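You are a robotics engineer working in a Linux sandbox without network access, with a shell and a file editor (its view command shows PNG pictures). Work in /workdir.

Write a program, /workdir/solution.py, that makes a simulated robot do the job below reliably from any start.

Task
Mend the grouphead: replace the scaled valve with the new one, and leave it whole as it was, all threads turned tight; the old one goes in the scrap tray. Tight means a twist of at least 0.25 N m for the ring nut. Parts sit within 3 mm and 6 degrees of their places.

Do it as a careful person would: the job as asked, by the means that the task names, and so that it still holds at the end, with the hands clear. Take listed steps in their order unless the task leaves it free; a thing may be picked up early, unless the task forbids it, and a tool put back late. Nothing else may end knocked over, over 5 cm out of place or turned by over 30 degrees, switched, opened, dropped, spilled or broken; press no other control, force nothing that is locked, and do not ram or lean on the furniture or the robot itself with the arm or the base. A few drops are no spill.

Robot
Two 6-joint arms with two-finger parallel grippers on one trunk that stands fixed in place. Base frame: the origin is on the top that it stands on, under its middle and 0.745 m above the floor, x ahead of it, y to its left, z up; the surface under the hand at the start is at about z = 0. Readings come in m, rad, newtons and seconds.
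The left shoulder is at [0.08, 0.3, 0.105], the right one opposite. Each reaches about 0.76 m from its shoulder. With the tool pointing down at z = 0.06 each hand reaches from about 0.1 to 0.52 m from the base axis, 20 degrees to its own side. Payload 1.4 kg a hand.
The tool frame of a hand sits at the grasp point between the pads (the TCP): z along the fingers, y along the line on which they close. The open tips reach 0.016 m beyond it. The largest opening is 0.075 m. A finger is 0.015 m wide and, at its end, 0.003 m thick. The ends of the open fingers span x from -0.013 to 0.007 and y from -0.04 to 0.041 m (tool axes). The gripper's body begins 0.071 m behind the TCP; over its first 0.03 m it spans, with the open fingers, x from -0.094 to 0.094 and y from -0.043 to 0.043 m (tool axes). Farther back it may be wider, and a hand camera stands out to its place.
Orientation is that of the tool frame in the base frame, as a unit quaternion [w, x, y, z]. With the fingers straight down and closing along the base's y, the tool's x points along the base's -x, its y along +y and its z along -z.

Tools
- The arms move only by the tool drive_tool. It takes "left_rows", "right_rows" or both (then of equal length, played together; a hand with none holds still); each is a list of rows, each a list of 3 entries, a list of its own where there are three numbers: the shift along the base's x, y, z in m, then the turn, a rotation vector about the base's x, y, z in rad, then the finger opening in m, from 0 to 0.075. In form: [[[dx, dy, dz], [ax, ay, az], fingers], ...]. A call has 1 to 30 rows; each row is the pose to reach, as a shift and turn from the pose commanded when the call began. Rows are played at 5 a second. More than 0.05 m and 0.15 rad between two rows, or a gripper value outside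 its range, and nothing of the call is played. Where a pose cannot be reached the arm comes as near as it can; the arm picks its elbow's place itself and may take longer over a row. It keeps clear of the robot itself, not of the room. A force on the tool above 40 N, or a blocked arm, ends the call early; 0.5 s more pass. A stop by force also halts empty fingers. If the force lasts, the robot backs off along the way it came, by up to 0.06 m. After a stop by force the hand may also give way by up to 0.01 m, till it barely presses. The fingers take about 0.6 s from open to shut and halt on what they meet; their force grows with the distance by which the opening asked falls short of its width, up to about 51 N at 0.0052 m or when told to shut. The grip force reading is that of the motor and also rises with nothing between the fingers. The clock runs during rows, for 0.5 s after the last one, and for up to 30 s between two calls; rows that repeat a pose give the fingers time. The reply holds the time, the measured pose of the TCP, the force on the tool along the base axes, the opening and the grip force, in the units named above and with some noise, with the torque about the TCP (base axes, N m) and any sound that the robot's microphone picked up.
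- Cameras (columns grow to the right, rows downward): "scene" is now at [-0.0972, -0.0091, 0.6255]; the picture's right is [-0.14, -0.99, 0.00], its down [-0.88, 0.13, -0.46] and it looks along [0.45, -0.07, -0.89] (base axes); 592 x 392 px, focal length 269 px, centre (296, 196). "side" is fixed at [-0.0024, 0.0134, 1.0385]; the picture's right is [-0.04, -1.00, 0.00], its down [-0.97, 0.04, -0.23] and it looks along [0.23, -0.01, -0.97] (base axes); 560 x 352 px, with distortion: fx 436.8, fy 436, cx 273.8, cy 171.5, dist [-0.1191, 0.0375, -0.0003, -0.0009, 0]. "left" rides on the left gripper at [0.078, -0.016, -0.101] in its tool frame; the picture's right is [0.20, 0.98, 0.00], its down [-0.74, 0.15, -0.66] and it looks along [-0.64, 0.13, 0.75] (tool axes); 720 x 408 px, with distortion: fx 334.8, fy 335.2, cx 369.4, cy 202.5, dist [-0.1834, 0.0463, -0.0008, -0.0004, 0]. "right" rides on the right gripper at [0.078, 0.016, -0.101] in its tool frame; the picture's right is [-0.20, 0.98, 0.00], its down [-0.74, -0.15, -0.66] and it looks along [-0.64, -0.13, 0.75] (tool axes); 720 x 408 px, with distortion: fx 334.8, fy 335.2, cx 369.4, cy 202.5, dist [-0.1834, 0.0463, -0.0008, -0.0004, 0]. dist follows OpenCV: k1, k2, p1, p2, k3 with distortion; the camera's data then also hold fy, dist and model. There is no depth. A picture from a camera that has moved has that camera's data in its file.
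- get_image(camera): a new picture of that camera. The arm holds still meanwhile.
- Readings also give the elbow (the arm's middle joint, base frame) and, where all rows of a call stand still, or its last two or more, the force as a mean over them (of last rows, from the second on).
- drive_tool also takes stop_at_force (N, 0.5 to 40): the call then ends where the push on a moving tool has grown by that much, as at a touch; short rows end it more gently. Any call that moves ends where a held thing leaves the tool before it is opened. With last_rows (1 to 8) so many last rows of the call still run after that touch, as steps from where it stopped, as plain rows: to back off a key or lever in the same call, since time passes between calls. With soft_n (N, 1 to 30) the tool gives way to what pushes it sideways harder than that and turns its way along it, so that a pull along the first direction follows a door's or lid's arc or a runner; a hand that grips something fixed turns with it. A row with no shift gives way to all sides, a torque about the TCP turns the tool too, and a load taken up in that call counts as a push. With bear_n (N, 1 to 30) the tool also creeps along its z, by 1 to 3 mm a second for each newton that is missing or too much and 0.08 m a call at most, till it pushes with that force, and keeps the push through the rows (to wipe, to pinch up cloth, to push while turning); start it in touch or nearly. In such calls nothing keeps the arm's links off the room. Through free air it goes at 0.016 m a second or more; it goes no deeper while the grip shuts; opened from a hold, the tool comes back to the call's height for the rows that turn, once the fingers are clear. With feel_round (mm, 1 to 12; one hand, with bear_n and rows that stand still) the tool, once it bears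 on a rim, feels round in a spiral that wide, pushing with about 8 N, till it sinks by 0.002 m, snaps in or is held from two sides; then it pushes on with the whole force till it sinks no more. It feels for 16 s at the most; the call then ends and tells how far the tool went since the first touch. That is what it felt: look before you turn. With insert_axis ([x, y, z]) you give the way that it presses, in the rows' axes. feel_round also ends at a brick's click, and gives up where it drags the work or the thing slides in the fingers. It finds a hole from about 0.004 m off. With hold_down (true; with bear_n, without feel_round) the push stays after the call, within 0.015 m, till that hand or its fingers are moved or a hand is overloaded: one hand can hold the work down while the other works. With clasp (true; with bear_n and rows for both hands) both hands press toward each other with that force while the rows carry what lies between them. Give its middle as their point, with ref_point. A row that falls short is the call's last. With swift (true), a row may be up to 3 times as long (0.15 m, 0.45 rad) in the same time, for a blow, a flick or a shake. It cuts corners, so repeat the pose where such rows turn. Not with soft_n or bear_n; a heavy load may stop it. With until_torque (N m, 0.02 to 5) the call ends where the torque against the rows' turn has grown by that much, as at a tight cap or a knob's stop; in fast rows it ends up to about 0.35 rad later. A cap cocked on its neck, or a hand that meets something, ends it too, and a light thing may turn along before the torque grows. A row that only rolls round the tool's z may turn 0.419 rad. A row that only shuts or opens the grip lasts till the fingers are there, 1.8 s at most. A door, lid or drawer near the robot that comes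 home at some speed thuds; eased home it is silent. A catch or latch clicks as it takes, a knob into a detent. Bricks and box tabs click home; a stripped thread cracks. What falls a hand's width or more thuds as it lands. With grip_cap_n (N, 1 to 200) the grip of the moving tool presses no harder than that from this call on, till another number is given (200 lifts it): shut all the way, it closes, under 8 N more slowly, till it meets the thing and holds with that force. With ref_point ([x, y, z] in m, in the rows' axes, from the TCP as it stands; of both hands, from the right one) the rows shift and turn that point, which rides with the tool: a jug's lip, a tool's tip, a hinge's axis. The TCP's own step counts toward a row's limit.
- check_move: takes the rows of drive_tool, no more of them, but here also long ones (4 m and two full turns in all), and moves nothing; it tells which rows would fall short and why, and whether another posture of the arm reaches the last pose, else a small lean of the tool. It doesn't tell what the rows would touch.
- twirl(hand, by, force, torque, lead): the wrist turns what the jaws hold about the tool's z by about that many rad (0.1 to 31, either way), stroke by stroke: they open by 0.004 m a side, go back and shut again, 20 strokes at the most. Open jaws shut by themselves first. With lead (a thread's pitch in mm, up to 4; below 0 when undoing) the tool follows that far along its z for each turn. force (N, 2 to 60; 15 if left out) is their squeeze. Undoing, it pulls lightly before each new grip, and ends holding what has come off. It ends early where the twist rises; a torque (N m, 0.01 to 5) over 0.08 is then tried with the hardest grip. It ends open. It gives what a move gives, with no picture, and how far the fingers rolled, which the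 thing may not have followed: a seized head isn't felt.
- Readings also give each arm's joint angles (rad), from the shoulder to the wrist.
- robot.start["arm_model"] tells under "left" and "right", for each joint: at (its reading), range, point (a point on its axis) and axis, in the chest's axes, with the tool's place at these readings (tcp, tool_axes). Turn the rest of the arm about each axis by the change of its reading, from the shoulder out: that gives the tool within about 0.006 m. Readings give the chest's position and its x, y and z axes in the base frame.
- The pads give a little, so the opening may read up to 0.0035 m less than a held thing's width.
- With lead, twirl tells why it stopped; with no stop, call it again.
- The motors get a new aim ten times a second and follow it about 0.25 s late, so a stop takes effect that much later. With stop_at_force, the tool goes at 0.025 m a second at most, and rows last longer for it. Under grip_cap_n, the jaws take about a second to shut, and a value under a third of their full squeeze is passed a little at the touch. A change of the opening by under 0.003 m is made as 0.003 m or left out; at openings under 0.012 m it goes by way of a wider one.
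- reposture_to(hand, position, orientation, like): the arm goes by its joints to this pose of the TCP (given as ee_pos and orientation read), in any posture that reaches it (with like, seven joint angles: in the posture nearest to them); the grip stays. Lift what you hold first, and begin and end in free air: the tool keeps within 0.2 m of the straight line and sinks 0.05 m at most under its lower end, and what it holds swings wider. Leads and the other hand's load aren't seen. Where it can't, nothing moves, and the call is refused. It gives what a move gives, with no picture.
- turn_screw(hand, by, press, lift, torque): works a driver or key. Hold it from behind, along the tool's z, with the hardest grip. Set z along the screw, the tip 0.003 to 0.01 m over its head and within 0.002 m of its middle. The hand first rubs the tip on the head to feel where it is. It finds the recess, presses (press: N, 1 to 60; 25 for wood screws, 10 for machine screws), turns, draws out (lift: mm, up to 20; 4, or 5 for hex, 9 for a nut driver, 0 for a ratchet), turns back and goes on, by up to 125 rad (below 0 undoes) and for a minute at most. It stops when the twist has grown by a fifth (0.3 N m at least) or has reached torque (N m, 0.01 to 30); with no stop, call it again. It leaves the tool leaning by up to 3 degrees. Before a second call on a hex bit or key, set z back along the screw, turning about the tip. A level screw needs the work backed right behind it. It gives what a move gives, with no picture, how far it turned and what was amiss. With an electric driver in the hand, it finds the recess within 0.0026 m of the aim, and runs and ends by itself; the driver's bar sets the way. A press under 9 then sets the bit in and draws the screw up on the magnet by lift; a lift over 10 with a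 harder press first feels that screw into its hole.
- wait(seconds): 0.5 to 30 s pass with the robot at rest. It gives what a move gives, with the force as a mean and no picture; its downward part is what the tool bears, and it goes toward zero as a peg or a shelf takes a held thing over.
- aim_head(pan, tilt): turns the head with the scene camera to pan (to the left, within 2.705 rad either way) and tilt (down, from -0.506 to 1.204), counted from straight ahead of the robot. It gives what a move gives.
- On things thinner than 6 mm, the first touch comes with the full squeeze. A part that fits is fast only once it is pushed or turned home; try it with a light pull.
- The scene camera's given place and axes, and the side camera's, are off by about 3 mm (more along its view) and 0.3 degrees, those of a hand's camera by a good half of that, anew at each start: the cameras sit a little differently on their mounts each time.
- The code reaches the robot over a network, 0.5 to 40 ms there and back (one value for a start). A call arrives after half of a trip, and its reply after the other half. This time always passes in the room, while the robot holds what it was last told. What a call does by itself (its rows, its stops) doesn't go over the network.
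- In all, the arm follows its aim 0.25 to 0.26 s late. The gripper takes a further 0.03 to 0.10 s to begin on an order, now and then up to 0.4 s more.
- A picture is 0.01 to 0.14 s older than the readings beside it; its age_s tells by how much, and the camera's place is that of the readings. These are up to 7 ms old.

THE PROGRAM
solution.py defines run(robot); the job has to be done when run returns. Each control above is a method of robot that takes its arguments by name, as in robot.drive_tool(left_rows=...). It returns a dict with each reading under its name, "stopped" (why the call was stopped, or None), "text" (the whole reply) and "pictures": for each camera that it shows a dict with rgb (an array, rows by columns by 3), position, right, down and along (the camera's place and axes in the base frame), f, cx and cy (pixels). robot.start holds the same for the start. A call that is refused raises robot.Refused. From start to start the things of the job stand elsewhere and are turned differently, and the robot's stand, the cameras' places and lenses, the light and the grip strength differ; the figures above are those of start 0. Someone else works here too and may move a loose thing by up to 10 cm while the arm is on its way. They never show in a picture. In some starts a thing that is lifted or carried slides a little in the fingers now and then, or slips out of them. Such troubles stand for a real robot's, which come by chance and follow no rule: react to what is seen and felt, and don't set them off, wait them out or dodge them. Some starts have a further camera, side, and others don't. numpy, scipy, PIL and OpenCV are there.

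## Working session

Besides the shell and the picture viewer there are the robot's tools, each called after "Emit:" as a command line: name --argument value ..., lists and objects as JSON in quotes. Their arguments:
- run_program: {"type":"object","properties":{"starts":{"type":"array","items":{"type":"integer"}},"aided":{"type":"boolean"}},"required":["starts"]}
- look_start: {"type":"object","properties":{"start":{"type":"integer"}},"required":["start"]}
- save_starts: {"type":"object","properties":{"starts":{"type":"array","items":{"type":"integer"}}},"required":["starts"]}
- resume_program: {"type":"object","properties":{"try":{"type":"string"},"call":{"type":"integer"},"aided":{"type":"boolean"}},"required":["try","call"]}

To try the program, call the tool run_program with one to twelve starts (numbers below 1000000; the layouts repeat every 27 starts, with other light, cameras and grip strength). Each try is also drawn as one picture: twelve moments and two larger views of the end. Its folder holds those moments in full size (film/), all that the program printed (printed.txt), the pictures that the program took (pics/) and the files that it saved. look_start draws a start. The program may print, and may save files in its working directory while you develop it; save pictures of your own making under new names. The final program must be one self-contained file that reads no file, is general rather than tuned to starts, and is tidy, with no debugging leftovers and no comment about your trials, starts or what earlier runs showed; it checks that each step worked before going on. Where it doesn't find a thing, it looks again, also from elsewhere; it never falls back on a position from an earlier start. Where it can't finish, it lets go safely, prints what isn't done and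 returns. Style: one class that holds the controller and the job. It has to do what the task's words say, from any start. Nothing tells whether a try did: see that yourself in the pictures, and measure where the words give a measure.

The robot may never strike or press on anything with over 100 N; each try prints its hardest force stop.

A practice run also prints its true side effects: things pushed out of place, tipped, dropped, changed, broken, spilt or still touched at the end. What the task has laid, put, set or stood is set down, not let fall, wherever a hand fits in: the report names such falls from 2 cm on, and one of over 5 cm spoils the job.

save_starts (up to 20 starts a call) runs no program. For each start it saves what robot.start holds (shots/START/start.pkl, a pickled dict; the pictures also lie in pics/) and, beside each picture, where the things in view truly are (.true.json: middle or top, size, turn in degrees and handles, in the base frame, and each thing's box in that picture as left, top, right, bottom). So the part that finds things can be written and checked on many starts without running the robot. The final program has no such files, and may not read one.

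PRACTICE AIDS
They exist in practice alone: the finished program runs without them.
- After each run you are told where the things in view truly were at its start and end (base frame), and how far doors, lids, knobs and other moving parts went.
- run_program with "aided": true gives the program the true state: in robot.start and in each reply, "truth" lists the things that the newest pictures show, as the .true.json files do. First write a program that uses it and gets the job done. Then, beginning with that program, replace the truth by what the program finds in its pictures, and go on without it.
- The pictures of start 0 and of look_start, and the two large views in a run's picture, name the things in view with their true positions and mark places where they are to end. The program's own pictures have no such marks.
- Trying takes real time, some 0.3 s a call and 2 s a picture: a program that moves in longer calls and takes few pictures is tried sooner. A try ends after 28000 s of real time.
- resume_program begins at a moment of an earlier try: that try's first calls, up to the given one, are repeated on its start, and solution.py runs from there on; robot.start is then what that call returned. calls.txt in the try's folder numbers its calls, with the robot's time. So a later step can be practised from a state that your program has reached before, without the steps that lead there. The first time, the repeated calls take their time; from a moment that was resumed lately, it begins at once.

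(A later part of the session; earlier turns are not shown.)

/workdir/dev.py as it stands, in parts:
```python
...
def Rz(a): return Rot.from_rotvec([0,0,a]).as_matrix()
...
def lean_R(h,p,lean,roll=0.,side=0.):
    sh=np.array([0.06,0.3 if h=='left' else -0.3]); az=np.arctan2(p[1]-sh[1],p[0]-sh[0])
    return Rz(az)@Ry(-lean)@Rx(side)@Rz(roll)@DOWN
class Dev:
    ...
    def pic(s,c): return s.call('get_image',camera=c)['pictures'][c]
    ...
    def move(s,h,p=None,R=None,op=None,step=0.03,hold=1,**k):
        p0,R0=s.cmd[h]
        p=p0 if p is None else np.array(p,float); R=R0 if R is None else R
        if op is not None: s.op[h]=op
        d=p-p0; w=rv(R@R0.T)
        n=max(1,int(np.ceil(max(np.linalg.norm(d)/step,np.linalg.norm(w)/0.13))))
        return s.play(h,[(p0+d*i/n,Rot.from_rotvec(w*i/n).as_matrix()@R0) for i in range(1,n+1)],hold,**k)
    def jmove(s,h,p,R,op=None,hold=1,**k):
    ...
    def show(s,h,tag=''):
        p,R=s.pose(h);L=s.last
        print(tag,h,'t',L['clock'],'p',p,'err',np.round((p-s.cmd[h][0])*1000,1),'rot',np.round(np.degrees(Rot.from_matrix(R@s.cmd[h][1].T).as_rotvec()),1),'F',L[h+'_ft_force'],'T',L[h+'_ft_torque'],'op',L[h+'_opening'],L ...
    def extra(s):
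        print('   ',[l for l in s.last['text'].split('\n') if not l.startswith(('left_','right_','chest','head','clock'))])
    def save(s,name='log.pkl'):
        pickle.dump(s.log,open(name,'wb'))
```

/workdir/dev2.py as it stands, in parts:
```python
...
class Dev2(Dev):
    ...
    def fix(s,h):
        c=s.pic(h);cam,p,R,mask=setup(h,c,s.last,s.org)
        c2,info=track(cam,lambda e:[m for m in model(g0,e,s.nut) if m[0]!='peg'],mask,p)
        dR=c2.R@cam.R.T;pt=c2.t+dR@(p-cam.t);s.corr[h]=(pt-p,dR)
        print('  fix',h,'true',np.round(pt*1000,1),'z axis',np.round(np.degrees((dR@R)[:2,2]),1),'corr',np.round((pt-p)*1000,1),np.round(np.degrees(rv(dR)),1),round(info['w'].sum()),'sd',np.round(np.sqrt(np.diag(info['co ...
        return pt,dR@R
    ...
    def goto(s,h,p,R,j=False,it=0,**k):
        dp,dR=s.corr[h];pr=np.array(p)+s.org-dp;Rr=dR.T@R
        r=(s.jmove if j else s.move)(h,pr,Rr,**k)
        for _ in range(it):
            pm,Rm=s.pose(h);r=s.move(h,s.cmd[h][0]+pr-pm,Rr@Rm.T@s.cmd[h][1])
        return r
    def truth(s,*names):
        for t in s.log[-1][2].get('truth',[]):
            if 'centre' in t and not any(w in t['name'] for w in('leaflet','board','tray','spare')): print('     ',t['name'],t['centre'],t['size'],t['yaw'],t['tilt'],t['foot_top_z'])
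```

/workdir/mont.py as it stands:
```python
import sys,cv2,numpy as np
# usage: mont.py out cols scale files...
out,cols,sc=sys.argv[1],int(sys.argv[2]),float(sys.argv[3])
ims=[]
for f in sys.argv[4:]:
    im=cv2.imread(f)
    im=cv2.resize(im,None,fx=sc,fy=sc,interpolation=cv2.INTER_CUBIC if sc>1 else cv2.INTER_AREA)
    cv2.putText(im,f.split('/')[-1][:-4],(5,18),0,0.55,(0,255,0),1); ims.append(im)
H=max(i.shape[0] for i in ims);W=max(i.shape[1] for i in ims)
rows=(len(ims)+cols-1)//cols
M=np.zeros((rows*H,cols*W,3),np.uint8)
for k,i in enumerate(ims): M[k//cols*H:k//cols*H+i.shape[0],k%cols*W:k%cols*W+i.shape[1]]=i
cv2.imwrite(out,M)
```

```bash
cd /workdir; head -12 runs/006_start0/printed.txt; cat runs/006_start0/calls.txt | tr '\n' ';'; F=$(ls runs/006_start0/pics/*.png | tail -n +5); python3 mont.py tmp/a.png 3 0.85 $(echo "$F" | head -6)
```

```text
  fix left true [  1.   -3.9 156. ] z axis [ 1.3 -1.9] corr [-0.4 -3.8 -0. ] [-0.8 -1.1 -0.4] 119 sd [0.13 0.09 0.12]
  fix left true [ -1.8   0.2 122.6] z axis [-0.3  0.2] corr [-0.6 -4.  -0.5] [-0.7 -1.  -0.5] 86 sd [0.1  0.07 0.13]
  fix left true [-0.5 -0.8 98.7] z axis [ 0.1 -0. ] corr [-1.2 -4.5 -0.6] [-0.6 -1.  -0.5] 75 sd [0.08 0.05 0.11]
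 left t 11.3 p [0.3007 0.1287 0.0993] err [-1.7 -1.2  3.8] rot [-0.6 -0.  -0.2] F [-1.2, 0.0, 0.5] T [0.03, 0.04, -0.01] op 0.0749 0.0 q [0.62, 0.278, 0.0, 1.614, 1.269, 1.571, -0.003] None
      new valve [0.301, -0.079, 0.043] [0.022, 0.022, 0.062] -7.0 0 [0.012, 0.074]
      valve cover [0.3, 0.125, 0.108] [0.035, 0.035, 0.046] -90.0 0 [0.085, 0.131]
      ring nut [0.3, 0.125, 0.096] [0.048, 0.048, 0.019] -90.0 0 [0.087, 0.106]
    ['fingers rolled: -1.798', 'strokes: 5']
 left t 87.2 p [0.3004 0.1314 0.0848] err [0. 0. 0.] rot [0. 0. 0.] F [-1.5, 0.5, -0.1] T [-0.04, -0.1, 0.04] op 0.0749 0.1 q [0.48, 0.051, 0.0, 1.932, 1.206, 1.573, 2.053] None
  fix left true [-1.   5.  86.3] z axis [-0.8  0.8] corr [-1.4 -1.4  1.5] [-0.5 -1.5 -0.3] 60 sd [0.05 0.06 0.09]
      new valve [0.301, -0.079, 0.043] [0.022, 0.022, 0.062] -7.0 0 [0.012, 0.074]
      valve cover [0.3, 0.125, 0.108] [0.035, 0.035, 0.046] -90.0 0 [0.085, 0.131]
1 2.0 s drive_tool;2 3.6 s drive_tool;3 3.6 s get_image;4 5.1 s drive_tool;5 6.0 s drive_tool;6 7.0 s drive_tool;7 7.0 s get_image;8 8.6 s drive_tool;9 9.5 s drive_tool;10 10.4 s drive_tool;11 11.3 s drive_tool;12 11.3 s get_image;13 12.7 s drive_tool;14 87.2 s twirl;15 87.3 s get_image;16 151.1 s twirl;17 151.1 s get_image;18 213.3 s twirl;19 213.3 s get_image;20 253.2 s twirl;21 253.2 s get_image;
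```

View /workdir/tmp/a.png

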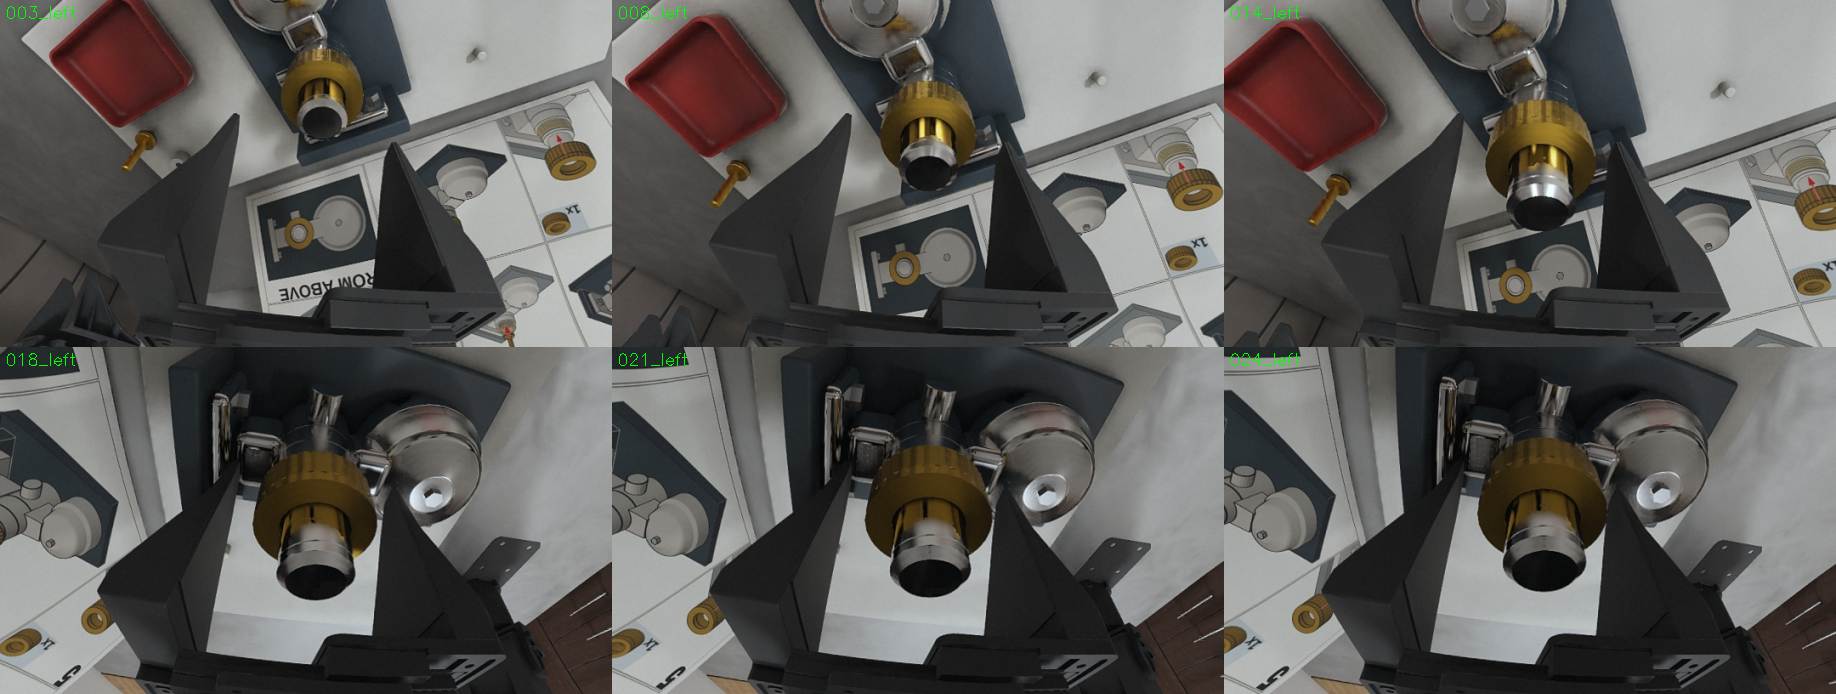

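```bash
cd /workdir; cat > solution.py <<'EOF'
import sys,os
sys.path.insert(0,'/workdir')
from dev2 import *
def run(robot):
    d=Dev2(robot,[0.3,0.125,0]);h='left'
    R=lean_R(h,d.org,0)
    d.goto(h,[-0.03,0.1,0.16],R,j=True)
    d.goto(h,[0,0,0.155],R,j=True);d.fix(h)
    d.goto(h,[0,0,0.125],R,it=1);d.fix(h)
    z=0.099
    d.goto(h,[0,0,z],R,it=1,step=0.01)
    for k in range(7):
        d.goto(h,[0,0,z],Rz(-1.5)@R,op=0.07,it=2);d.fix(h);d.show(h)
        d.move(h,op=0.0,hold=2);d.show(h,'shut')
        for a in (-1.2,0,1.64):
            d.goto(h,[0,0,z+0.001*(a+1.5)/3.14],Rz(a)@R);d.show(h,'turn')
        d.fix(h);d.truth()
        z+=0.001
        d.goto(h,[0,0,z+0.006],Rz(a)@R);d.show(h,'pull');d.fix(h);d.truth()
        d.goto(h,[0,0,z],Rz(a)@R)
        d.move(h,op=0.07,hold=2);d.fix(h);d.truth()
    d.save()
EOF
```

```text
(no output)
```

Emit:
run_program --starts '[0]' --aided true

```text
start 0: the program ran to its end; ended at 142 s after 106 calls; force stops 0; side effects: none; picture: runs/007_start0/film.png
truly, at the start (base frame, m): new valve middle [0.301, -0.079, 0.043], turned -7.0 degrees; valve cover middle [0.3, 0.125, 0.108], turned -90.0 degrees; ring nut middle [0.3, 0.125, 0.096], turned -90.0 degrees; scrap tray top [0.23, -0.04, 0.016], turned 90.0 degrees; grouphead leaflet middle [0.532, 0.165, 0.133], turned -90.0 degrees; spare grouphead middle [0.278, 0.125, 0.055], turned -90.0 degrees; white parts board middle [0.285, 0.125, 0.014], turned -90.0 degrees; scrap tray middle [0.23, -0.04, 0.023], turned -90.0 degrees
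truly, at the end (base frame, m): new valve middle [0.301, -0.079, 0.043], turned -7.0 degrees; valve cover middle [0.3, 0.125, 0.108], turned -90.0 degrees; ring nut middle [0.3, 0.125, 0.101], turned 24.0 degrees; scrap tray top [0.23, -0.04, 0.016], turned 90.0 degrees; spare grouphead middle [0.277, 0.125, 0.055], turned -90.0 degrees; white parts board middle [0.285, 0.125, 0.014], turned -90.0 degrees; scrap tray middle [0.23, -0.04, 0.023], turned -90.0 degrees; grouphead leaflet middle [0.532, 0.165, 0.133], turned -90.0 degrees
x left true [  4.    3.6 106.1] z axis [-0.1 -0.5] corr [-1.1 -1.3  1.9] [-0.5 -1.6 -0.5] 61 sd [0.07 0.09 0.12]
 left t 128.3 p [0.3051 0.1299 0.1042] err [0. 0. 0.] rot [0. 0. 0.] F [1.9, -1.0, 0.3] T [0.02, -0.04, -0.01] op 0.0702 0.0 q [0.468, 0.04, 0.0, 1.868, 1.26, 1.557, 2.051] None
shut left t 129.9 p [0.3018 0.1299 0.104 ] err [-3.3  0.  -0.2] rot [-0.   0.8 -0. ] F [1.6, 0.3, -0.6] T [0.1, 0.2, 0.0] op 0.0464 50.7 q [0.468, 0.038, 0.0, 1.871, 1.269, 1.552, 2.051] None
!! None ['left hand out of reach, approached as far as the arm can: row 1 (row 1: joint 6 at its end (1 is at the shoulder); short by 0.002 m and 0.122 rad)']
turn left t 130.6 p [0.3019 0.1301 0.104 ] err [0. 0. 0.] rot [0. 0. 0.] F [1.0, -1.7, -0.3] T [0.17, 0.15, -0.01] op 0.0464 51.1 q [0.468, 0.038, 0.0, 1.871, 1.269, 1.55, 2.051] None
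turn left t 134.7 p [0.3024 0.1265 0.105 ] err [1.3 0.2 1.4] rot [-0.3  0.3  1.9] F [-1.5, -0.5, 0.2] T [0.21, 0.01, 0.1] op 0.0464 50.9 q [0.609, 0.295, 0.0, 1.571, 1.304, 1.553, 0.021] None
turn left t 138.1 p [0.3021 0.1285 0.104 ] err [ 1.   2.2 -0.1] rot [-0.4  0.2 -0.6] F [2.7, 0.6, -0.6] T [-0.41, -0.38, -0.09] op 0.0464 50.4 q [0.461, 0.127, 0.0, 1.777, 1.267, 1.559, 1.468] None
  fix left true [  1.8   2.8 104.7] z axis [-0.3 -0.3] corr [-0.3 -0.7  0.7] [-0.4 -1.4 -0.4] 63 sd [0.15 0.11 0.12]
      new valve [0.301, -0.079, 0.043] [0.022, 0.022, 0.062] -7.0 0 [0.012, 0.074]
      valve cover [0.3, 0.125, 0.108] [0.035, 0.035, 0.046] -90.0 0 [0.085, 0.131]
      ring nut [0.3, 0.125, 0.101] [0.048, 0.048, 0.019] 23.0 0 [0.092, 0.111]
pull left t 139.3 p [0.3015 0.1286 0.1044] err [ 1.2  2.9 -6.9] rot [-0.1  0.5 -0.6] F [-0.6, 1.9, -5.4] T [-0.49, -0.38, -0.06] op 0.0464 50.9 q [0.463, 0.127, 0.0, 1.777, 1.271, 1.559, 1.47] None
  fix left true [  1.9   2.5 105.2] z axis [-0.3 -0.2] corr [ 0.4 -1.1  0.8] [-0.5 -1.6 -0.4] 64 sd [0.15 0.11 0.13]
      new valve [0.301, -0.079, 0.043] [0.022, 0.022, 0.062] -7.0 0 [0.012, 0.074]
      valve cover [0.3, 0.125, 0.108] [0.035, 0.035, 0.046] -90.0 0 [0.085, 0.131]
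      ring nut [0.3, 0.125, 0.101] [0.048, 0.048, 0.019] 23.0 0 [0.092, 0.111]
  fix left true [  2.    2.6 104.8] z axis [-0.2 -0.3] corr [-0.3 -0.5  0.7] [-0.5 -1.4 -0.4] 78 sd [0.08 0.08 0.1 ]
      new valve [0.301, -0.079, 0.043] [0.022, 0.022, 0.062] -7.0 0 [0.012, 0.074]
      valve cover [0.3, 0.125, 0.108] [0.035, 0.035, 0.046] -90.0 0 [0.085, 0.131]
      ring nut [0.3, 0.125, 0.101] [0.048, 0.048, 0.019] 24.0 0 [0.092, 0.111]
```

```bash
cd /workdir; R=$(ls -d runs/*|tail -1); grep -v 'new valve' $R/printed.txt | sed -E 's/ q \[.*//; s/ sd .*//; s/\[0.0[34][58], 0.0[34][58], 0.0[14][69]\]//' | cut -c1-170 | awk 'NR<34 || /pull|nut|cover|!!/'
```

```text
  fix left true [  0.8  -4.6 156. ] z axis [ 1.1 -1.8] corr [-0.3 -3.9 -0.1] [-0.8 -1.  -0.3] 124
  fix left true [ -1.9  -0.5 125.5] z axis [-0.4 -0. ] corr [-1.4 -4.5 -0.2] [-0.7 -0.9 -0.6] 92
  fix left true [-1.4  1.2 99.4] z axis [-0.2  0.3] corr [-2.4 -3.3  0.1] [-0.4 -0.8 -0.1] 98
 left t 13.2 p [0.301  0.1295 0.0993] err [-0.3  1.1 -1.5] rot [0.4 1.  0.8] F [1.9, -1.0, 1.2] T [0.01, 0.04, 0.04] op 0.0698 0.0
shut left t 14.8 p [0.302  0.1291 0.0991] err [ 0.7  0.7 -1.7] rot [0.2 0.7 0.4] F [3.9, -0.8, 0.9] T [0.2, 0.67, 0.03] op 0.0468 50.5
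turn left t 16.1 p [0.3016 0.1296 0.0989] err [-0.8  1.3 -0.1] rot [ 0.3 -0.1 -1.3] F [-1.2, 2.4, -1.1] T [0.05, 0.41, -0.07] op 0.0468 50.6
turn left t 18.9 p [0.3009 0.129  0.1001] err [-1.5  0.7  0.8] rot [ 0.2 -0.4 -1. ] F [0.1, 0.7, 0.8] T [0.07, 0.04, -0.11] op 0.0468 51.1
turn left t 22.2 p [0.3014 0.1268 0.0995] err [-1.  -1.5 -0.4] rot [ 0.   0.6 -0.6] F [4.1, -2.2, 2.3] T [0.23, 0.38, -0.11] op 0.0468 51.1
  fix left true [  0.1  -0.8 100.6] z axis [ 0.  -0.1] corr [-1.3 -2.6  1.1] [-0.5 -1.4 -0.7] 68
      valve cover [0.3, 0.125, 0.108]  -90.0 0 [0.085, 0.131]
      ring nut [0.3, 0.125, 0.097]  89.0 0 [0.088, 0.107]
pull left t 23.4 p [0.3005 0.1271 0.0997] err [-0.8 -0.5 -5.2] rot [ 0.   0.2 -1.1] F [-1.9, 0.4, -5.3] T [-0.32, -0.55, -0.02] op 0.0468 50.6
  fix left true [ -0.1  -0.5 100.3] z axis [ 0. -0.] corr [-0.6 -2.6  0.6] [-0.6 -1.6 -0.6] 69
      valve cover [0.3, 0.125, 0.108]  -90.0 0 [0.085, 0.131]
      ring nut [0.3, 0.125, 0.097]  89.0 0 [0.088, 0.107]
  fix left true [ -0.4  -0.4 100.2] z axis [ 0.1 -0. ] corr [-1.  -1.8  0.8] [-0.5 -1.5 -0.5] 79
      valve cover [0.3, 0.125, 0.108]  -90.0 0 [0.085, 0.131]
      ring nut [0.3, 0.125, 0.097]  89.0 0 [0.088, 0.107]
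  fix left true [-1.1 -1.7 99.6] z axis [-0.7  0.3] corr [-2.1 -3.1  0.2] [-0.3 -0.8 -0.2] 97
 left t 33.8 p [0.301  0.1264 0.0994] err [ 1.4  1.7 -1.1] rot [1.  0.4 0.1] F [2.2, -1.1, 1.2] T [0.08, 0.01, 0.02] op 0.0698 0.1
shut left t 35.4 p [0.3006 0.1267 0.0992] err [ 1.   2.  -1.3] rot [1.  0.4 0.1] F [2.4, -1.4, 0.9] T [0.14, 0.15, 0.02] op 0.0468 50.8
turn left t 36.8 p [0.3015 0.1277 0.0993] err [-0.6 -0.4 -0.6] rot [-0.2  0.1 -2. ] F [-0.7, 0.5, -0.1] T [0.18, 0.55, -0.14] op 0.0468 50.8
turn left t 39.5 p [0.3018 0.1277 0.1003] err [-0.3 -0.4  0.1] rot [-0.2 -0.6 -0.9] F [-3.5, 1.8, 0.1] T [0.13, -0.22, -0.11] op 0.0468 50.7
turn left t 42.9 p [0.3019 0.128  0.0994] err [-0.2 -0.1 -1.4] rot [ 0.6  0.4 -0.9] F [1.9, 0.0, 1.9] T [-0.15, -0.23, -0.09] op 0.0468 50.7
  fix left true [  1.1   1.4 100.3] z axis [0.3 0.5] corr [-0.8 -1.6  0.9] [-0.5 -1.5 -0.5] 68
      valve cover [0.3, 0.125, 0.108]  -90.0 0 [0.085, 0.131]
      ring nut [0.3, 0.125, 0.098]  -91.0 0 [0.089, 0.108]
pull left t 44.1 p [0.3009 0.1281 0.0999] err [ 0.1  1.5 -6.2] rot [ 0.5 -0.2 -1.2] F [-0.3, 1.2, -4.2] T [-0.29, -0.36, -0.08] op 0.0468 50.6
  fix left true [  0.8   1.4 100.5] z axis [0.4 0.5] corr [-0.1 -1.7  0.6] [-0.4 -1.7 -0.4] 66
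      valve cover [0.3, 0.125, 0.108]  -90.0 0 [0.085, 0.131]
      ring nut [0.3, 0.125, 0.098]  -91.0 0 [0.089, 0.108]
  fix left true [  1.2   1.3 100.8] z axis [0.3 0.6] corr [-0.5 -1.3  0.9] [-0.4 -1.6 -0.5] 78
      valve cover [0.3, 0.125, 0.108]  -90.0 0 [0.085, 0.131]
      ring nut [0.3, 0.125, 0.098]  -91.0 0 [0.089, 0.108]
      valve cover [0.3, 0.125, 0.108]  -90.0 0 [0.085, 0.131]
      ring nut [0.3, 0.125, 0.099]  88.0 0 [0.09, 0.109]
pull left t 64.4 p [0.302  0.129  0.1012] err [ 1.   1.6 -6.3] rot [ 0.8 -0.2 -1. ] F [0.2, -0.7, -2.7] T [-0.14, -0.34, -0.1] op 0.0468 50.1
      valve cover [0.3, 0.125, 0.108]  -90.0 0 [0.085, 0.131]
      ring nut [0.3, 0.125, 0.099]  89.0 0 [0.09, 0.109]
      valve cover [0.3, 0.125, 0.108]  -90.0 0 [0.085, 0.131]
      ring nut [0.3, 0.125, 0.099]  89.0 0 [0.09, 0.109]
!! None ['left hand out of reach, approached as far as the arm can: row 5 (row 5: joint 6 at its end (1 is at the shoulder); short by 0.003 m and 0.07 rad)']
!! None ['left hand out of reach, approached as far as the arm can: row 1 (row 1: joint 6 at its end (1 is at the shoulder); short by 0.002 m and 0.122 rad)']
!! None ['left hand out of reach, approached as far as the arm can: row 1 (row 1: joint 6 at its end (1 is at the shoulder); short by 0.002 m and 0.122 rad)']
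!! None ['left hand out of reach, approached as far as the arm can: row 1 (row 1: joint 6 at its end (1 is at the shoulder); short by 0.001 m and 0.122 rad)']
      valve cover [0.3, 0.125, 0.108]  -90.0 0 [0.085, 0.131]
      ring nut [0.3, 0.125, 0.099]  57.0 0 [0.09, 0.109]
pull left t 81.6 p [0.3022 0.1304 0.1005] err [ 1.8  4.4 -7.7] rot [0.3 0.4 0.3] F [-1.7, 1.7, -4.3] T [-0.21, -0.15, -0.06] op 0.0472 50.8
      valve cover [0.3, 0.125, 0.108]  -90.0 0 [0.085, 0.131]
      ring nut [0.3, 0.125, 0.099]  57.0 0 [0.09, 0.109]
      valve cover [0.3, 0.125, 0.108]  -90.0 0 [0.085, 0.131]
      ring nut [0.3, 0.125, 0.099]  57.0 0 [0.09, 0.109]
      valve cover [0.3, 0.125, 0.108]  -90.0 0 [0.085, 0.131]
      ring nut [0.3, 0.125, 0.1]  -124.0 0 [0.091, 0.11]
pull left t 102.2 p [0.3021 0.1294 0.1042] err [ 0.6  2.7 -4.6] rot [-0.1  0.4 -0.6] F [-1.8, 1.5, -3.7] T [-0.42, -0.54, -0.07] op 0.0472 51.4
      valve cover [0.3, 0.125, 0.108]  -90.0 0 [0.085, 0.131]
      ring nut [0.3, 0.125, 0.1]  -123.0 0 [0.091, 0.11]
      valve cover [0.3, 0.125, 0.108]  -90.0 0 [0.085, 0.131]
      ring nut [0.3, 0.125, 0.1]  -123.0 0 [0.091, 0.11]
      valve cover [0.3, 0.125, 0.108]  -90.0 0 [0.085, 0.131]
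      ring nut [0.3, 0.125, 0.101]  56.0 0 [0.092, 0.111]
pull left t 122.6 p [0.3016 0.1294 0.103 ] err [ 0.5  2.6 -6.9] rot [-0.3  0.5 -0.5] F [-1.9, 1.6, -2.2] T [-0.35, -0.41, -0.08] op 0.0472 50.7
      valve cover [0.3, 0.125, 0.108]  -90.0 0 [0.085, 0.131]
      ring nut [0.3, 0.125, 0.101]  56.0 0 [0.092, 0.111]
      valve cover [0.3, 0.125, 0.108]  -90.0 0 [0.085, 0.131]
      ring nut [0.3, 0.125, 0.101]  56.0 0 [0.092, 0.111]
!! None ['left hand out of reach, approached as far as the arm can: row 5 (row 5: joint 6 at its end (1 is at the shoulder); short by 0.001 m and 0.087 rad)']
!! None ['left hand out of reach, approached as far as the arm can: row 1 (row 1: joint 6 at its end (1 is at the shoulder); short by 0.001 m and 0.122 rad)']
!! None ['left hand out of reach, approached as far as the arm can: row 1 (row 1: joint 6 at its end (1 is at the shoulder); short by 0.001 m and 0.122 rad)']
!! None ['left hand out of reach, approached as far as the arm can: row 1 (row 1: joint 6 at its end (1 is at the shoulder); short by 0.002 m and 0.122 rad)']
      valve cover [0.3, 0.125, 0.108]  -90.0 0 [0.085, 0.131]
      ring nut [0.3, 0.125, 0.101]  23.0 0 [0.092, 0.111]
pull left t 139.3 p [0.3015 0.1286 0.1044] err [ 1.2  2.9 -6.9] rot [-0.1  0.5 -0.6] F [-0.6, 1.9, -5.4] T [-0.49, -0.38, -0.06] op 0.0464 50.9
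      valve cover [0.3, 0.125, 0.108]  -90.0 0 [0.085, 0.131]
      ring nut [0.3, 0.125, 0.101]  23.0 0 [0.092, 0.111]
      valve cover [0.3, 0.125, 0.108]  -90.0 0 [0.085, 0.131]
      ring nut [0.3, 0.125, 0.101]  24.0 0 [0.092, 0.111]
```

```bash
cd /workdir; tail -3 runs/007_start0/calls.txt; cat > solution.py <<'EOF'
import sys,os
sys.path.insert(0,'/workdir')
from dev2 import *
def run(robot):
    d=Dev2(robot,[0.2993,0.125,0]);h='left';d.nut=False
    R=lean_R(h,d.org,0)
    d.fix(h)
    z=0.104
    for k in range(7):
        d.goto(h,[0,0,z],R,op=0.07)
        d.goto(h,[0,0,z],Rz(-1.5)@R,op=0.07,it=2);d.fix(h)
        d.move(h,op=0.0,hold=2)
        for a in (0,1.5):
            d.goto(h,[0,0,z+0.003+0.001*(a+1.5)/3.14],Rz(a)@R);d.show(h,'turn');d.extra()
        p0,_=d.fix(h);d.truth()
        z+=0.001
        d.goto(h,[0,0,z+0.012],Rz(a)@R);d.show(h,'pull');p1,_=d.fix(h);d.truth()
        if p1[2]-p0[2]>0.003: break
        d.goto(h,[0,0,z],Rz(a)@R)
        d.move(h,op=0.07,hold=2)
    for z in (0.125,0.14,0.16):
        d.goto(h,[0,0,z],Rz(a)@R,step=0.005);d.show(h);d.fix(h);d.truth()
    d.goto(h,[-0.03,0.14,0.15],Rz(0.5)@R);d.fix(h)
    d.goto(h,[-0.03,0.14,0.05],Rz(0.5)@R);d.fix(h);d.truth()
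    d.goto(h,[-0.03,0.14,0.02],Rz(0.5)@R,step=0.005);d.fix(h);d.truth();d.show(h)
    d.move(h,op=0.07,hold=2)
    d.goto(h,[-0.03,0.14,0.08],Rz(0.5)@R);d.fix(h);d.truth()
    d.goto(h,[-0.03,0.12,0.15],R)
    d.goto(h,[0,0,0.155],R,it=1);d.fix(h);d.truth()
    d.goto(h,[0,0,0.12],R,it=2);d.fix(h);d.truth()
    d.save()
EOF
```

```text
104 140.4 s drive_tool
105 141.7 s drive_tool
106 141.7 s get_image
```

Emit:
resume_program --try "runs/007_start0" --call 105 --aided true

```text
start 0: the program ran to its end; ended at 201 s after 48 calls; force stops 0; side effects: none; picture: runs/008_start0/film.png
truly, at the start (base frame, m): new valve middle [0.301, -0.079, 0.043], turned -7.0 degrees; valve cover middle [0.3, 0.125, 0.108], turned -90.0 degrees; ring nut middle [0.3, 0.125, 0.096], turned -90.0 degrees; scrap tray top [0.23, -0.04, 0.016], turned 90.0 degrees; grouphead leaflet middle [0.532, 0.165, 0.133], turned -90.0 degrees; spare grouphead middle [0.278, 0.125, 0.055], turned -90.0 degrees; white parts board middle [0.285, 0.125, 0.014], turned -90.0 degrees; scrap tray middle [0.23, -0.04, 0.023], turned -90.0 degrees
truly, at the end (base frame, m): new valve middle [0.301, -0.079, 0.043], turned -7.0 degrees; valve cover middle [0.299, 0.124, 0.108], turned -90.0 degrees; ring nut middle [0.265, 0.266, 0.022], turned -48.0 degrees; scrap tray top [0.23, -0.04, 0.016], turned 90.0 degrees; spare grouphead middle [0.277, 0.125, 0.055], turned -90.0 degrees; white parts board middle [0.285, 0.125, 0.014], turned -90.0 degrees; scrap tray middle [0.23, -0.04, 0.023], turned -90.0 degrees; grouphead leaflet middle [0.532, 0.165, 0.133], turned -90.0 degrees
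ft true [  1.4   2.3 157.5] z axis [0.8 0.7] corr [-0.4 -0.8  0.9] [-0.6 -1.5 -0.4] 77 sd [0.27 0.17 0.19]
      new valve [0.301, -0.079, 0.043] [0.022, 0.022, 0.062] -7.0 0 [0.012, 0.074]
      valve cover [0.299, 0.124, 0.108] [0.035, 0.035, 0.046] -90.0 0 [0.085, 0.131]
      ring nut [0.299, 0.124, 0.154] [0.048, 0.048, 0.019] 9.0 1 [0.144, 0.165]
  fix left true [-31.1 138.  150.4] z axis [-0.9  0.4] corr [-0.1 -1.6  0.1] [-0.3 -1.4 -0.5] 89 sd [0.35 0.16 0.16]
  fix left true [-31.6 140.4  55.1] z axis [0.4 0.3] corr [ 0.1 -1.1  0.3] [-0.3 -1.4 -0.5] 50 sd [0.64 0.14 0.09]
      new valve [0.301, -0.079, 0.043] [0.022, 0.022, 0.062] -7.0 0 [0.012, 0.074]
      valve cover [0.299, 0.124, 0.108] [0.035, 0.035, 0.046] -90.0 0 [0.085, 0.131]
      ring nut [0.265, 0.266, 0.053] [0.048, 0.048, 0.019] -48.0 2 [0.042, 0.063]
  fix left true [-30.5 140.3  28.3] z axis [0.2 0.2] corr [-0.1 -0.9  0.4] [-0.3 -1.3 -0.5] 43 sd [1.04 0.15 0.08]
      new valve [0.301, -0.079, 0.043] [0.022, 0.022, 0.062] -7.0 0 [0.012, 0.074]
      valve cover [0.299, 0.124, 0.108] [0.035, 0.035, 0.046] -90.0 0 [0.085, 0.131]
      ring nut [0.266, 0.266, 0.026] [0.048, 0.048, 0.019] -48.0 2 [0.016, 0.037]
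 left t 190.2 p [0.2689 0.2662 0.0279] err [-0.3  0.1  8.2] rot [ 0.2 -0.3  0.7] F [0.7, -0.2, 5.5] T [-0.05, -0.01, 0.07] op 0.0472 51.4 q [0.157, 0.037, 0.0, 2.189, 0.937, 1.578, 0.045] None
  fix left true [-49.1 139.6  78.5] z axis [-0.3  0.6] corr [-16.7  -1.3  -0.4] [ 0.  -1.6 -0.4] 48 sd [0.51 0.19 0.1 ]
      new valve [0.301, -0.079, 0.043] [0.022, 0.022, 0.062] -7.0 0 [0.012, 0.074]
      valve cover [0.299, 0.124, 0.108] [0.035, 0.035, 0.046] -90.0 0 [0.085, 0.131]
      ring nut [0.265, 0.266, 0.022] [0.048, 0.048, 0.019] -48.0 0 [0.012, 0.031]
  fix left true [ 15.6  -3.4 156.8] z axis [-0.6 -0.9] corr [-0.6 -3.9 -0.3] [-0.6 -1.1 -0.4] 124 sd [0.19 0.11 0.1 ]
      new valve [0.301, -0.079, 0.043] [0.022, 0.022, 0.062] -7.0 0 [0.012, 0.074]
      valve cover [0.299, 0.124, 0.108] [0.035, 0.035, 0.046] -90.0 0 [0.085, 0.131]
      ring nut [0.265, 0.266, 0.022] [0.048, 0.048, 0.019] -48.0 0 [0.012, 0.031]
  fix left true [  1.    1.6 119.4] z axis [-0.6 -0.1] corr [ 0.7 -2.5 -0.7] [-0.9 -0.3 -0.5] 64 sd [0.46 0.18 0.25]
      new valve [0.301, -0.079, 0.043] [0.022, 0.022, 0.062] -7.0 0 [0.012, 0.074]
      valve cover [0.299, 0.124, 0.108] [0.035, 0.035, 0.046] -90.0 0 [0.085, 0.131]
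      ring nut [0.265, 0.266, 0.022] [0.048, 0.048, 0.019] -48.0 0 [0.012, 0.031]
```

```bash
cd /workdir; R=$(ls -d runs/*|tail -1); echo $R; grep -v 'new valve' $R/printed.txt | sed -E 's/ q \[.*//; s/ sd .*//; s/\[0.0[34][58], 0.0[34][58], 0.0[14][69]\]//' | cut -c1-170 | awk '/pull|nut|spring|valve|!!|sound/' | uniq | tail -50
```

```text
runs/008_start0
      valve cover [0.3, 0.125, 0.108]  -90.0 0 [0.085, 0.131]
      ring nut [0.3, 0.125, 0.102]  -165.0 0 [0.093, 0.112]
pull left t 159.4 p [0.3018 0.1297 0.1035] err [  1.4   3.3 -12.7] rot [ 0.8 -0.2 -0.3] F [-2.9, 2.9, -9.7] T [-0.46, -0.32, -0.01] op 0.0464 50.6
      valve cover [0.3, 0.125, 0.108]  -90.0 0 [0.085, 0.131]
      ring nut [0.3, 0.125, 0.102]  -164.0 0 [0.093, 0.112]
      valve cover [0.3, 0.124, 0.108]  -90.0 0 [0.085, 0.131]
      ring nut [0.3, 0.124, 0.105]  8.0 1 [0.095, 0.115]
pull left t 178.9 p [0.3018 0.1285 0.114 ] err [ 0.7  1.7 -3.2] rot [ 0.9 -0.5 -0.2] F [0.2, 0.5, -2.3] T [0.03, -0.09, -0.04] op 0.0472 50.7
      valve cover [0.3, 0.124, 0.108]  -90.0 0 [0.085, 0.131]
      ring nut [0.299, 0.124, 0.112]  8.0 1 [0.102, 0.122]
      valve cover [0.299, 0.124, 0.108]  -90.0 0 [0.085, 0.131]
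      ring nut [0.299, 0.124, 0.117]  8.0 1 [0.107, 0.127]
      valve cover [0.299, 0.124, 0.108]  -90.0 0 [0.085, 0.131]
      ring nut [0.298, 0.125, 0.132]  9.0 1 [0.122, 0.142]
      valve cover [0.299, 0.124, 0.108]  -90.0 0 [0.085, 0.131]
      ring nut [0.299, 0.124, 0.154]  9.0 1 [0.144, 0.165]
      valve cover [0.299, 0.124, 0.108]  -90.0 0 [0.085, 0.131]
      ring nut [0.265, 0.266, 0.053]  -48.0 2 [0.042, 0.063]
      valve cover [0.299, 0.124, 0.108]  -90.0 0 [0.085, 0.131]
      ring nut [0.266, 0.266, 0.026]  -48.0 2 [0.016, 0.037]
      valve cover [0.299, 0.124, 0.108]  -90.0 0 [0.085, 0.131]
      ring nut [0.265, 0.266, 0.022]  -48.0 0 [0.012, 0.031]
      valve cover [0.299, 0.124, 0.108]  -90.0 0 [0.085, 0.131]
      ring nut [0.265, 0.266, 0.022]  -48.0 0 [0.012, 0.031]
      valve cover [0.299, 0.124, 0.108]  -90.0 0 [0.085, 0.131]
      ring nut [0.265, 0.266, 0.022]  -48.0 0 [0.012, 0.031]
```

```bash
cd /workdir; tail -2 runs/008_start0/calls.txt; cat > solution.py <<'EOF'
import sys,os
sys.path.insert(0,'/workdir')
from dev2 import *
def run(robot):
    d=Dev2(robot,[0.2992,0.1245,0]);h='left';d.nut=False
    R=lean_R(h,d.org,0)
    def view():
        for p,l,r in (([0.27,0.03,0.10],0.35,0.2),):
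            d.jmove('right',p,lean_R('right',p,l,r))
        d.pic('right')
    d.jmove('right',[0.27,-0.12,0.15],lean_R('right',[0.27,-0.12],0.2))
    d.jmove('right',[0.24,-0.02,0.12],lean_R('right',[0.24,-0.02],0.6,0.0));d.fix('right')
    d.fix(h)
    d.goto(h,[0,0,0.122],R,it=2);d.fix(h)
    d.move(h,op=0.0,hold=3,grip_cap_n=25);d.show(h);d.fix(h);d.truth()
    for z in (0.13,0.145,0.165):
        d.goto(h,[0,0,z],R,step=0.005);d.show(h);d.fix(h);d.truth();d.fix('right')
    d.goto(h,[0,0,0.165],Rz(0.7)@R);d.goto(h,[0,0,0.174],Rz(1.2)@R);d.show(h);d.fix(h);d.truth();d.fix('right')
    d.save()
EOF
```

```text
152 200.8 s drive_tool
153 200.8 s get_image
```

Emit:
resume_program --try "runs/008_start0" --call 152 --aided true

```text
start 0: the program ran to its end; ended at 221 s after 23 calls; force stops 0; side effects: group cover is still touched; picture: runs/009_start0/film.png
truly, at the start (base frame, m): new valve middle [0.301, -0.079, 0.043], turned -7.0 degrees; valve cover middle [0.3, 0.125, 0.108], turned -90.0 degrees; ring nut middle [0.3, 0.125, 0.096], turned -90.0 degrees; scrap tray top [0.23, -0.04, 0.016], turned 90.0 degrees; grouphead leaflet middle [0.532, 0.165, 0.133], turned -90.0 degrees; spare grouphead middle [0.278, 0.125, 0.055], turned -90.0 degrees; white parts board middle [0.285, 0.125, 0.014], turned -90.0 degrees; scrap tray middle [0.23, -0.04, 0.023], turned -90.0 degrees
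truly, at the end (base frame, m): new valve middle [0.301, -0.079, 0.043], turned -7.0 degrees; valve spring middle [0.3, 0.125, 0.098], turned -90.0 degrees; valve cover middle [0.3, 0.12, 0.15], turned -31.0 degrees; ring nut middle [0.265, 0.266, 0.022], turned -48.0 degrees; scaled valve middle [0.3, 0.125, 0.091], turned -90.0 degrees; scrap tray top [0.23, -0.04, 0.016], turned 90.0 degrees; scrap tray middle [0.23, -0.04, 0.023], turned -90.0 degrees; spare grouphead middle [0.277, 0.125, 0.055], turned -90.0 degrees; white parts board middle [0.285, 0.125, 0.014], turned -90.0 degrees; grouphead leaflet middle [0.532, 0.165, 0.133], turned -90.0 degrees
0.0] None
  fix left true [  1.2  -0.9 138.1] z axis [ 0.4 -0.2] corr [-0.6 -4.3 -0.8] [-0.7 -1.  -0.4] 113 sd [0.22 0.1  0.11]
      new valve [0.301, -0.079, 0.043] [0.022, 0.022, 0.062] -7.0 0 [0.012, 0.074]
      valve spring [0.3, 0.125, 0.098] [0.017, 0.016, 0.038] -90.0 0 [0.079, 0.117]
      valve cover [0.3, 0.125, 0.123] [0.035, 0.035, 0.046] -89.0 0 [0.1, 0.146]
      ring nut [0.265, 0.266, 0.022] [0.048, 0.048, 0.019] -48.0 0 [0.012, 0.031]
      scaled valve [0.3, 0.125, 0.091] [0.022, 0.022, 0.062] -90.0 0 [0.06, 0.122]
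  fix right true [ -54.  -155.8  111.8] z axis [17.7 24.1] corr [ 3.7 -9.5 -6.5] [-3.7 -1.2  1. ] 139 sd [0.18 0.12 0.13]
 left t 217.3 p [0.3009 0.1275 0.1628] err [ 1.1 -1.3 -3. ] rot [-0.6 -1.   0.3] F [-0.9, 1.9, -3.4] T [-0.09, -0.04, -0.05] op 0.0254 22.9 q [0.623, 0.276, 0.0, 1.358, 1.506, 1.573, 0.0] None
  fix left true [  0.9  -1.3 162.4] z axis [ 1.  -0.7] corr [-0.8 -4.3 -0.4] [-0.8 -0.9 -0.3] 125 sd [0.24 0.11 0.1 ]
      new valve [0.301, -0.079, 0.043] [0.022, 0.022, 0.062] -7.0 0 [0.012, 0.074]
      valve spring [0.3, 0.125, 0.098] [0.017, 0.016, 0.038] -90.0 0 [0.079, 0.117]
      valve cover [0.3, 0.125, 0.147] [0.035, 0.035, 0.046] -89.0 1 [0.123, 0.17]
      ring nut [0.265, 0.266, 0.022] [0.048, 0.048, 0.019] -48.0 0 [0.012, 0.031]
      scaled valve [0.3, 0.125, 0.091] [0.022, 0.022, 0.062] -90.0 0 [0.06, 0.122]
  fix right true [ -54.4 -155.8  111.9] z axis [17.7 24. ] corr [ 3.7 -9.5 -6.5] [-3.7 -1.2  1. ] 139 sd [0.18 0.12 0.13]
!! None ['left hand out of reach, approached as far as the arm can: row 3 (row 3: joint 4 at its end (1 is at the shoulder); short by 0.005 m and 0.122 rad)']
 left t 221.1 p [0.3025 0.1246 0.1666] err [0. 0. 0.] rot [0. 0. 0.] F [3.2, -2.3, 0.8] T [-0.06, -0.04, -0.02] op 0.0254 21.9 q [0.527, 0.232, 0.0, 1.4, 1.517, 1.592, 0.845] None
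  fix left true [  1.4  -4.1 166.9] z axis [1.6 0.3] corr [-1.9 -4.2  0.3] [-0.7 -1.3 -0.6] 111 sd [0.25 0.12 0.1 ]
      new valve [0.301, -0.079, 0.043] [0.022, 0.022, 0.062] -7.0 0 [0.012, 0.074]
      valve spring [0.3, 0.125, 0.098] [0.017, 0.016, 0.038] -90.0 0 [0.079, 0.117]
      valve cover [0.3, 0.12, 0.15] [0.035, 0.035, 0.046] -31.0 1 [0.126, 0.173]
      ring nut [0.265, 0.266, 0.022] [0.048, 0.048, 0.019] -48.0 0 [0.012, 0.031]
      scaled valve [0.3, 0.125, 0.091] [0.022, 0.022, 0.062] -90.0 0 [0.06, 0.122]
  fix right true [ -54.5 -155.7  111.8] z axis [17.7 24.1] corr [ 3.7 -9.4 -6.5] [-3.7 -1.2  1. ] 139 sd [0.18 0.12 0.13]
```

```bash
cd /workdir; R=runs/009_start0; tail -3 $R/calls.txt; F=$(ls $R/pics/*.png | tail -n 8); python3 mont.py tmp/a.png 2 1 $(echo "$F" | tail -6); echo $F
```

```text
173 221.1 s drive_tool
174 221.1 s get_image
175 221.3 s get_image
runs/009_start0/pics/194_left.png runs/009_start0/pics/195_right.png runs/009_start0/pics/197_left.png runs/009_start0/pics/198_right.png runs/009_start0/pics/200_left.png runs/009_start0/pics/201_right.png runs/009_start0/pics/204_left.png runs/009_start0/pics/205_right.png
```

View /workdir/tmp/a.png

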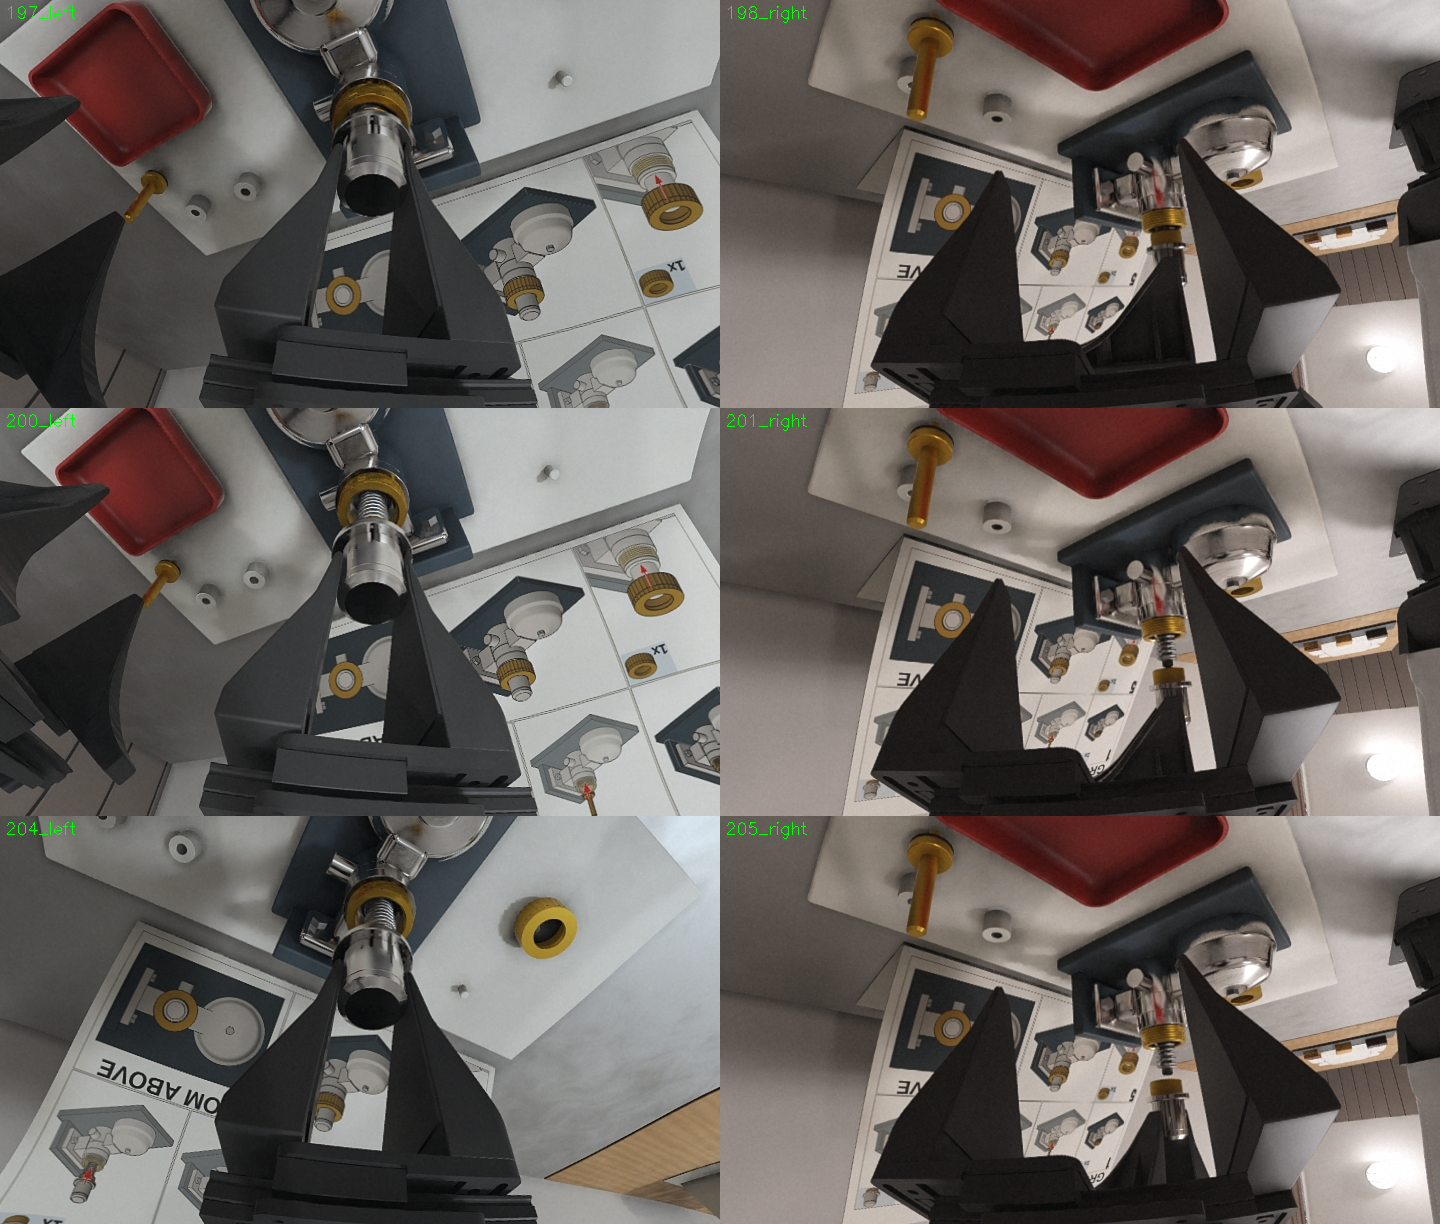

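```bash
cd /workdir; cat > solution.py <<'EOF'
import sys,os
sys.path.insert(0,'/workdir')
from dev2 import *
def run(robot):
    d=Dev2(robot,[0.2995,0.1248,0]);h='left';d.nut=False;d.op[h]=0.
    R=lean_R(h,d.org,0)
    d.fix(h)
    d.goto(h,[-0.02,0.06,0.168],Rz(0.8)@R)
    d.goto(h,[-0.09,0.11,0.12],Rz(0.3)@R);d.fix(h)
    d.goto(h,[-0.09,0.11,0.06],Rz(0.3)@R);d.fix(h)
    d.goto(h,[-0.09,0.11,0.042],Rz(0.3)@R,step=0.004);d.show(h);d.fix(h);d.truth()
    d.move(h,op=0.06,hold=2)
    d.goto(h,[-0.09,0.11,0.09],Rz(0.3)@R);d.fix(h)
    d.goto(h,[-0.05,0.1,0.15],R)
    d.goto(h,[0,0,0.15],R,it=1);d.fix(h);d.fix('right')
    d.goto(h,[0,0,0.1145],R,it=2,op=0.04);d.fix(h)
    d.goto(h,[0,0,0.1145],R,it=1)
    d.move(h,op=0.0,hold=5,grip_cap_n=10);d.show(h);d.fix(h);d.truth()
    for z in (0.14,0.166):
        d.goto(h,[0,0,z],R,step=0.005);d.show(h);d.fix(h);d.truth();d.fix('right')
    d.goto(h,[0.0,0.08,0.168],R)
    d.goto(h,[0.05,0.12,0.09],R,it=1);d.fix(h)
    d.goto(h,[0.05,0.12,0.07],R,it=2);d.fix(h);d.truth()
    d.goto(h,[0.05,0.12,0.046],R,step=0.003);d.fix(h);d.truth();d.show(h)
    d.move(h,op=0.05,hold=3);d.fix(h);d.truth()
    d.goto(h,[0.03,0.12,0.09],R);d.fix(h)
    d.goto(h,[0.0,0.1,0.15],R)
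    d.goto(h,[0,0,0.15],R,it=1);d.fix(h);d.fix('right')
    d.goto(h,[0,0,0.1145],R,it=2,op=0.04);d.fix(h)
    d.goto(h,[0,0,0.1145],R,it=1)
    d.move(h,op=0.0,hold=5,grip_cap_n=20);d.show(h);d.fix(h);d.truth()
    for z in (0.14,0.166):
        d.goto(h,[0,0,z],R,step=0.005);d.show(h);d.fix(h);d.truth();d.fix('right')
    d.goto(h,[0.02,0.02,0.16],R);d.fix(h)
    d.goto(h,[0.04,0.05,0.15],R);d.fix(h);d.fix('right')
    d.save()
EOF
```

```text
(no output)
```

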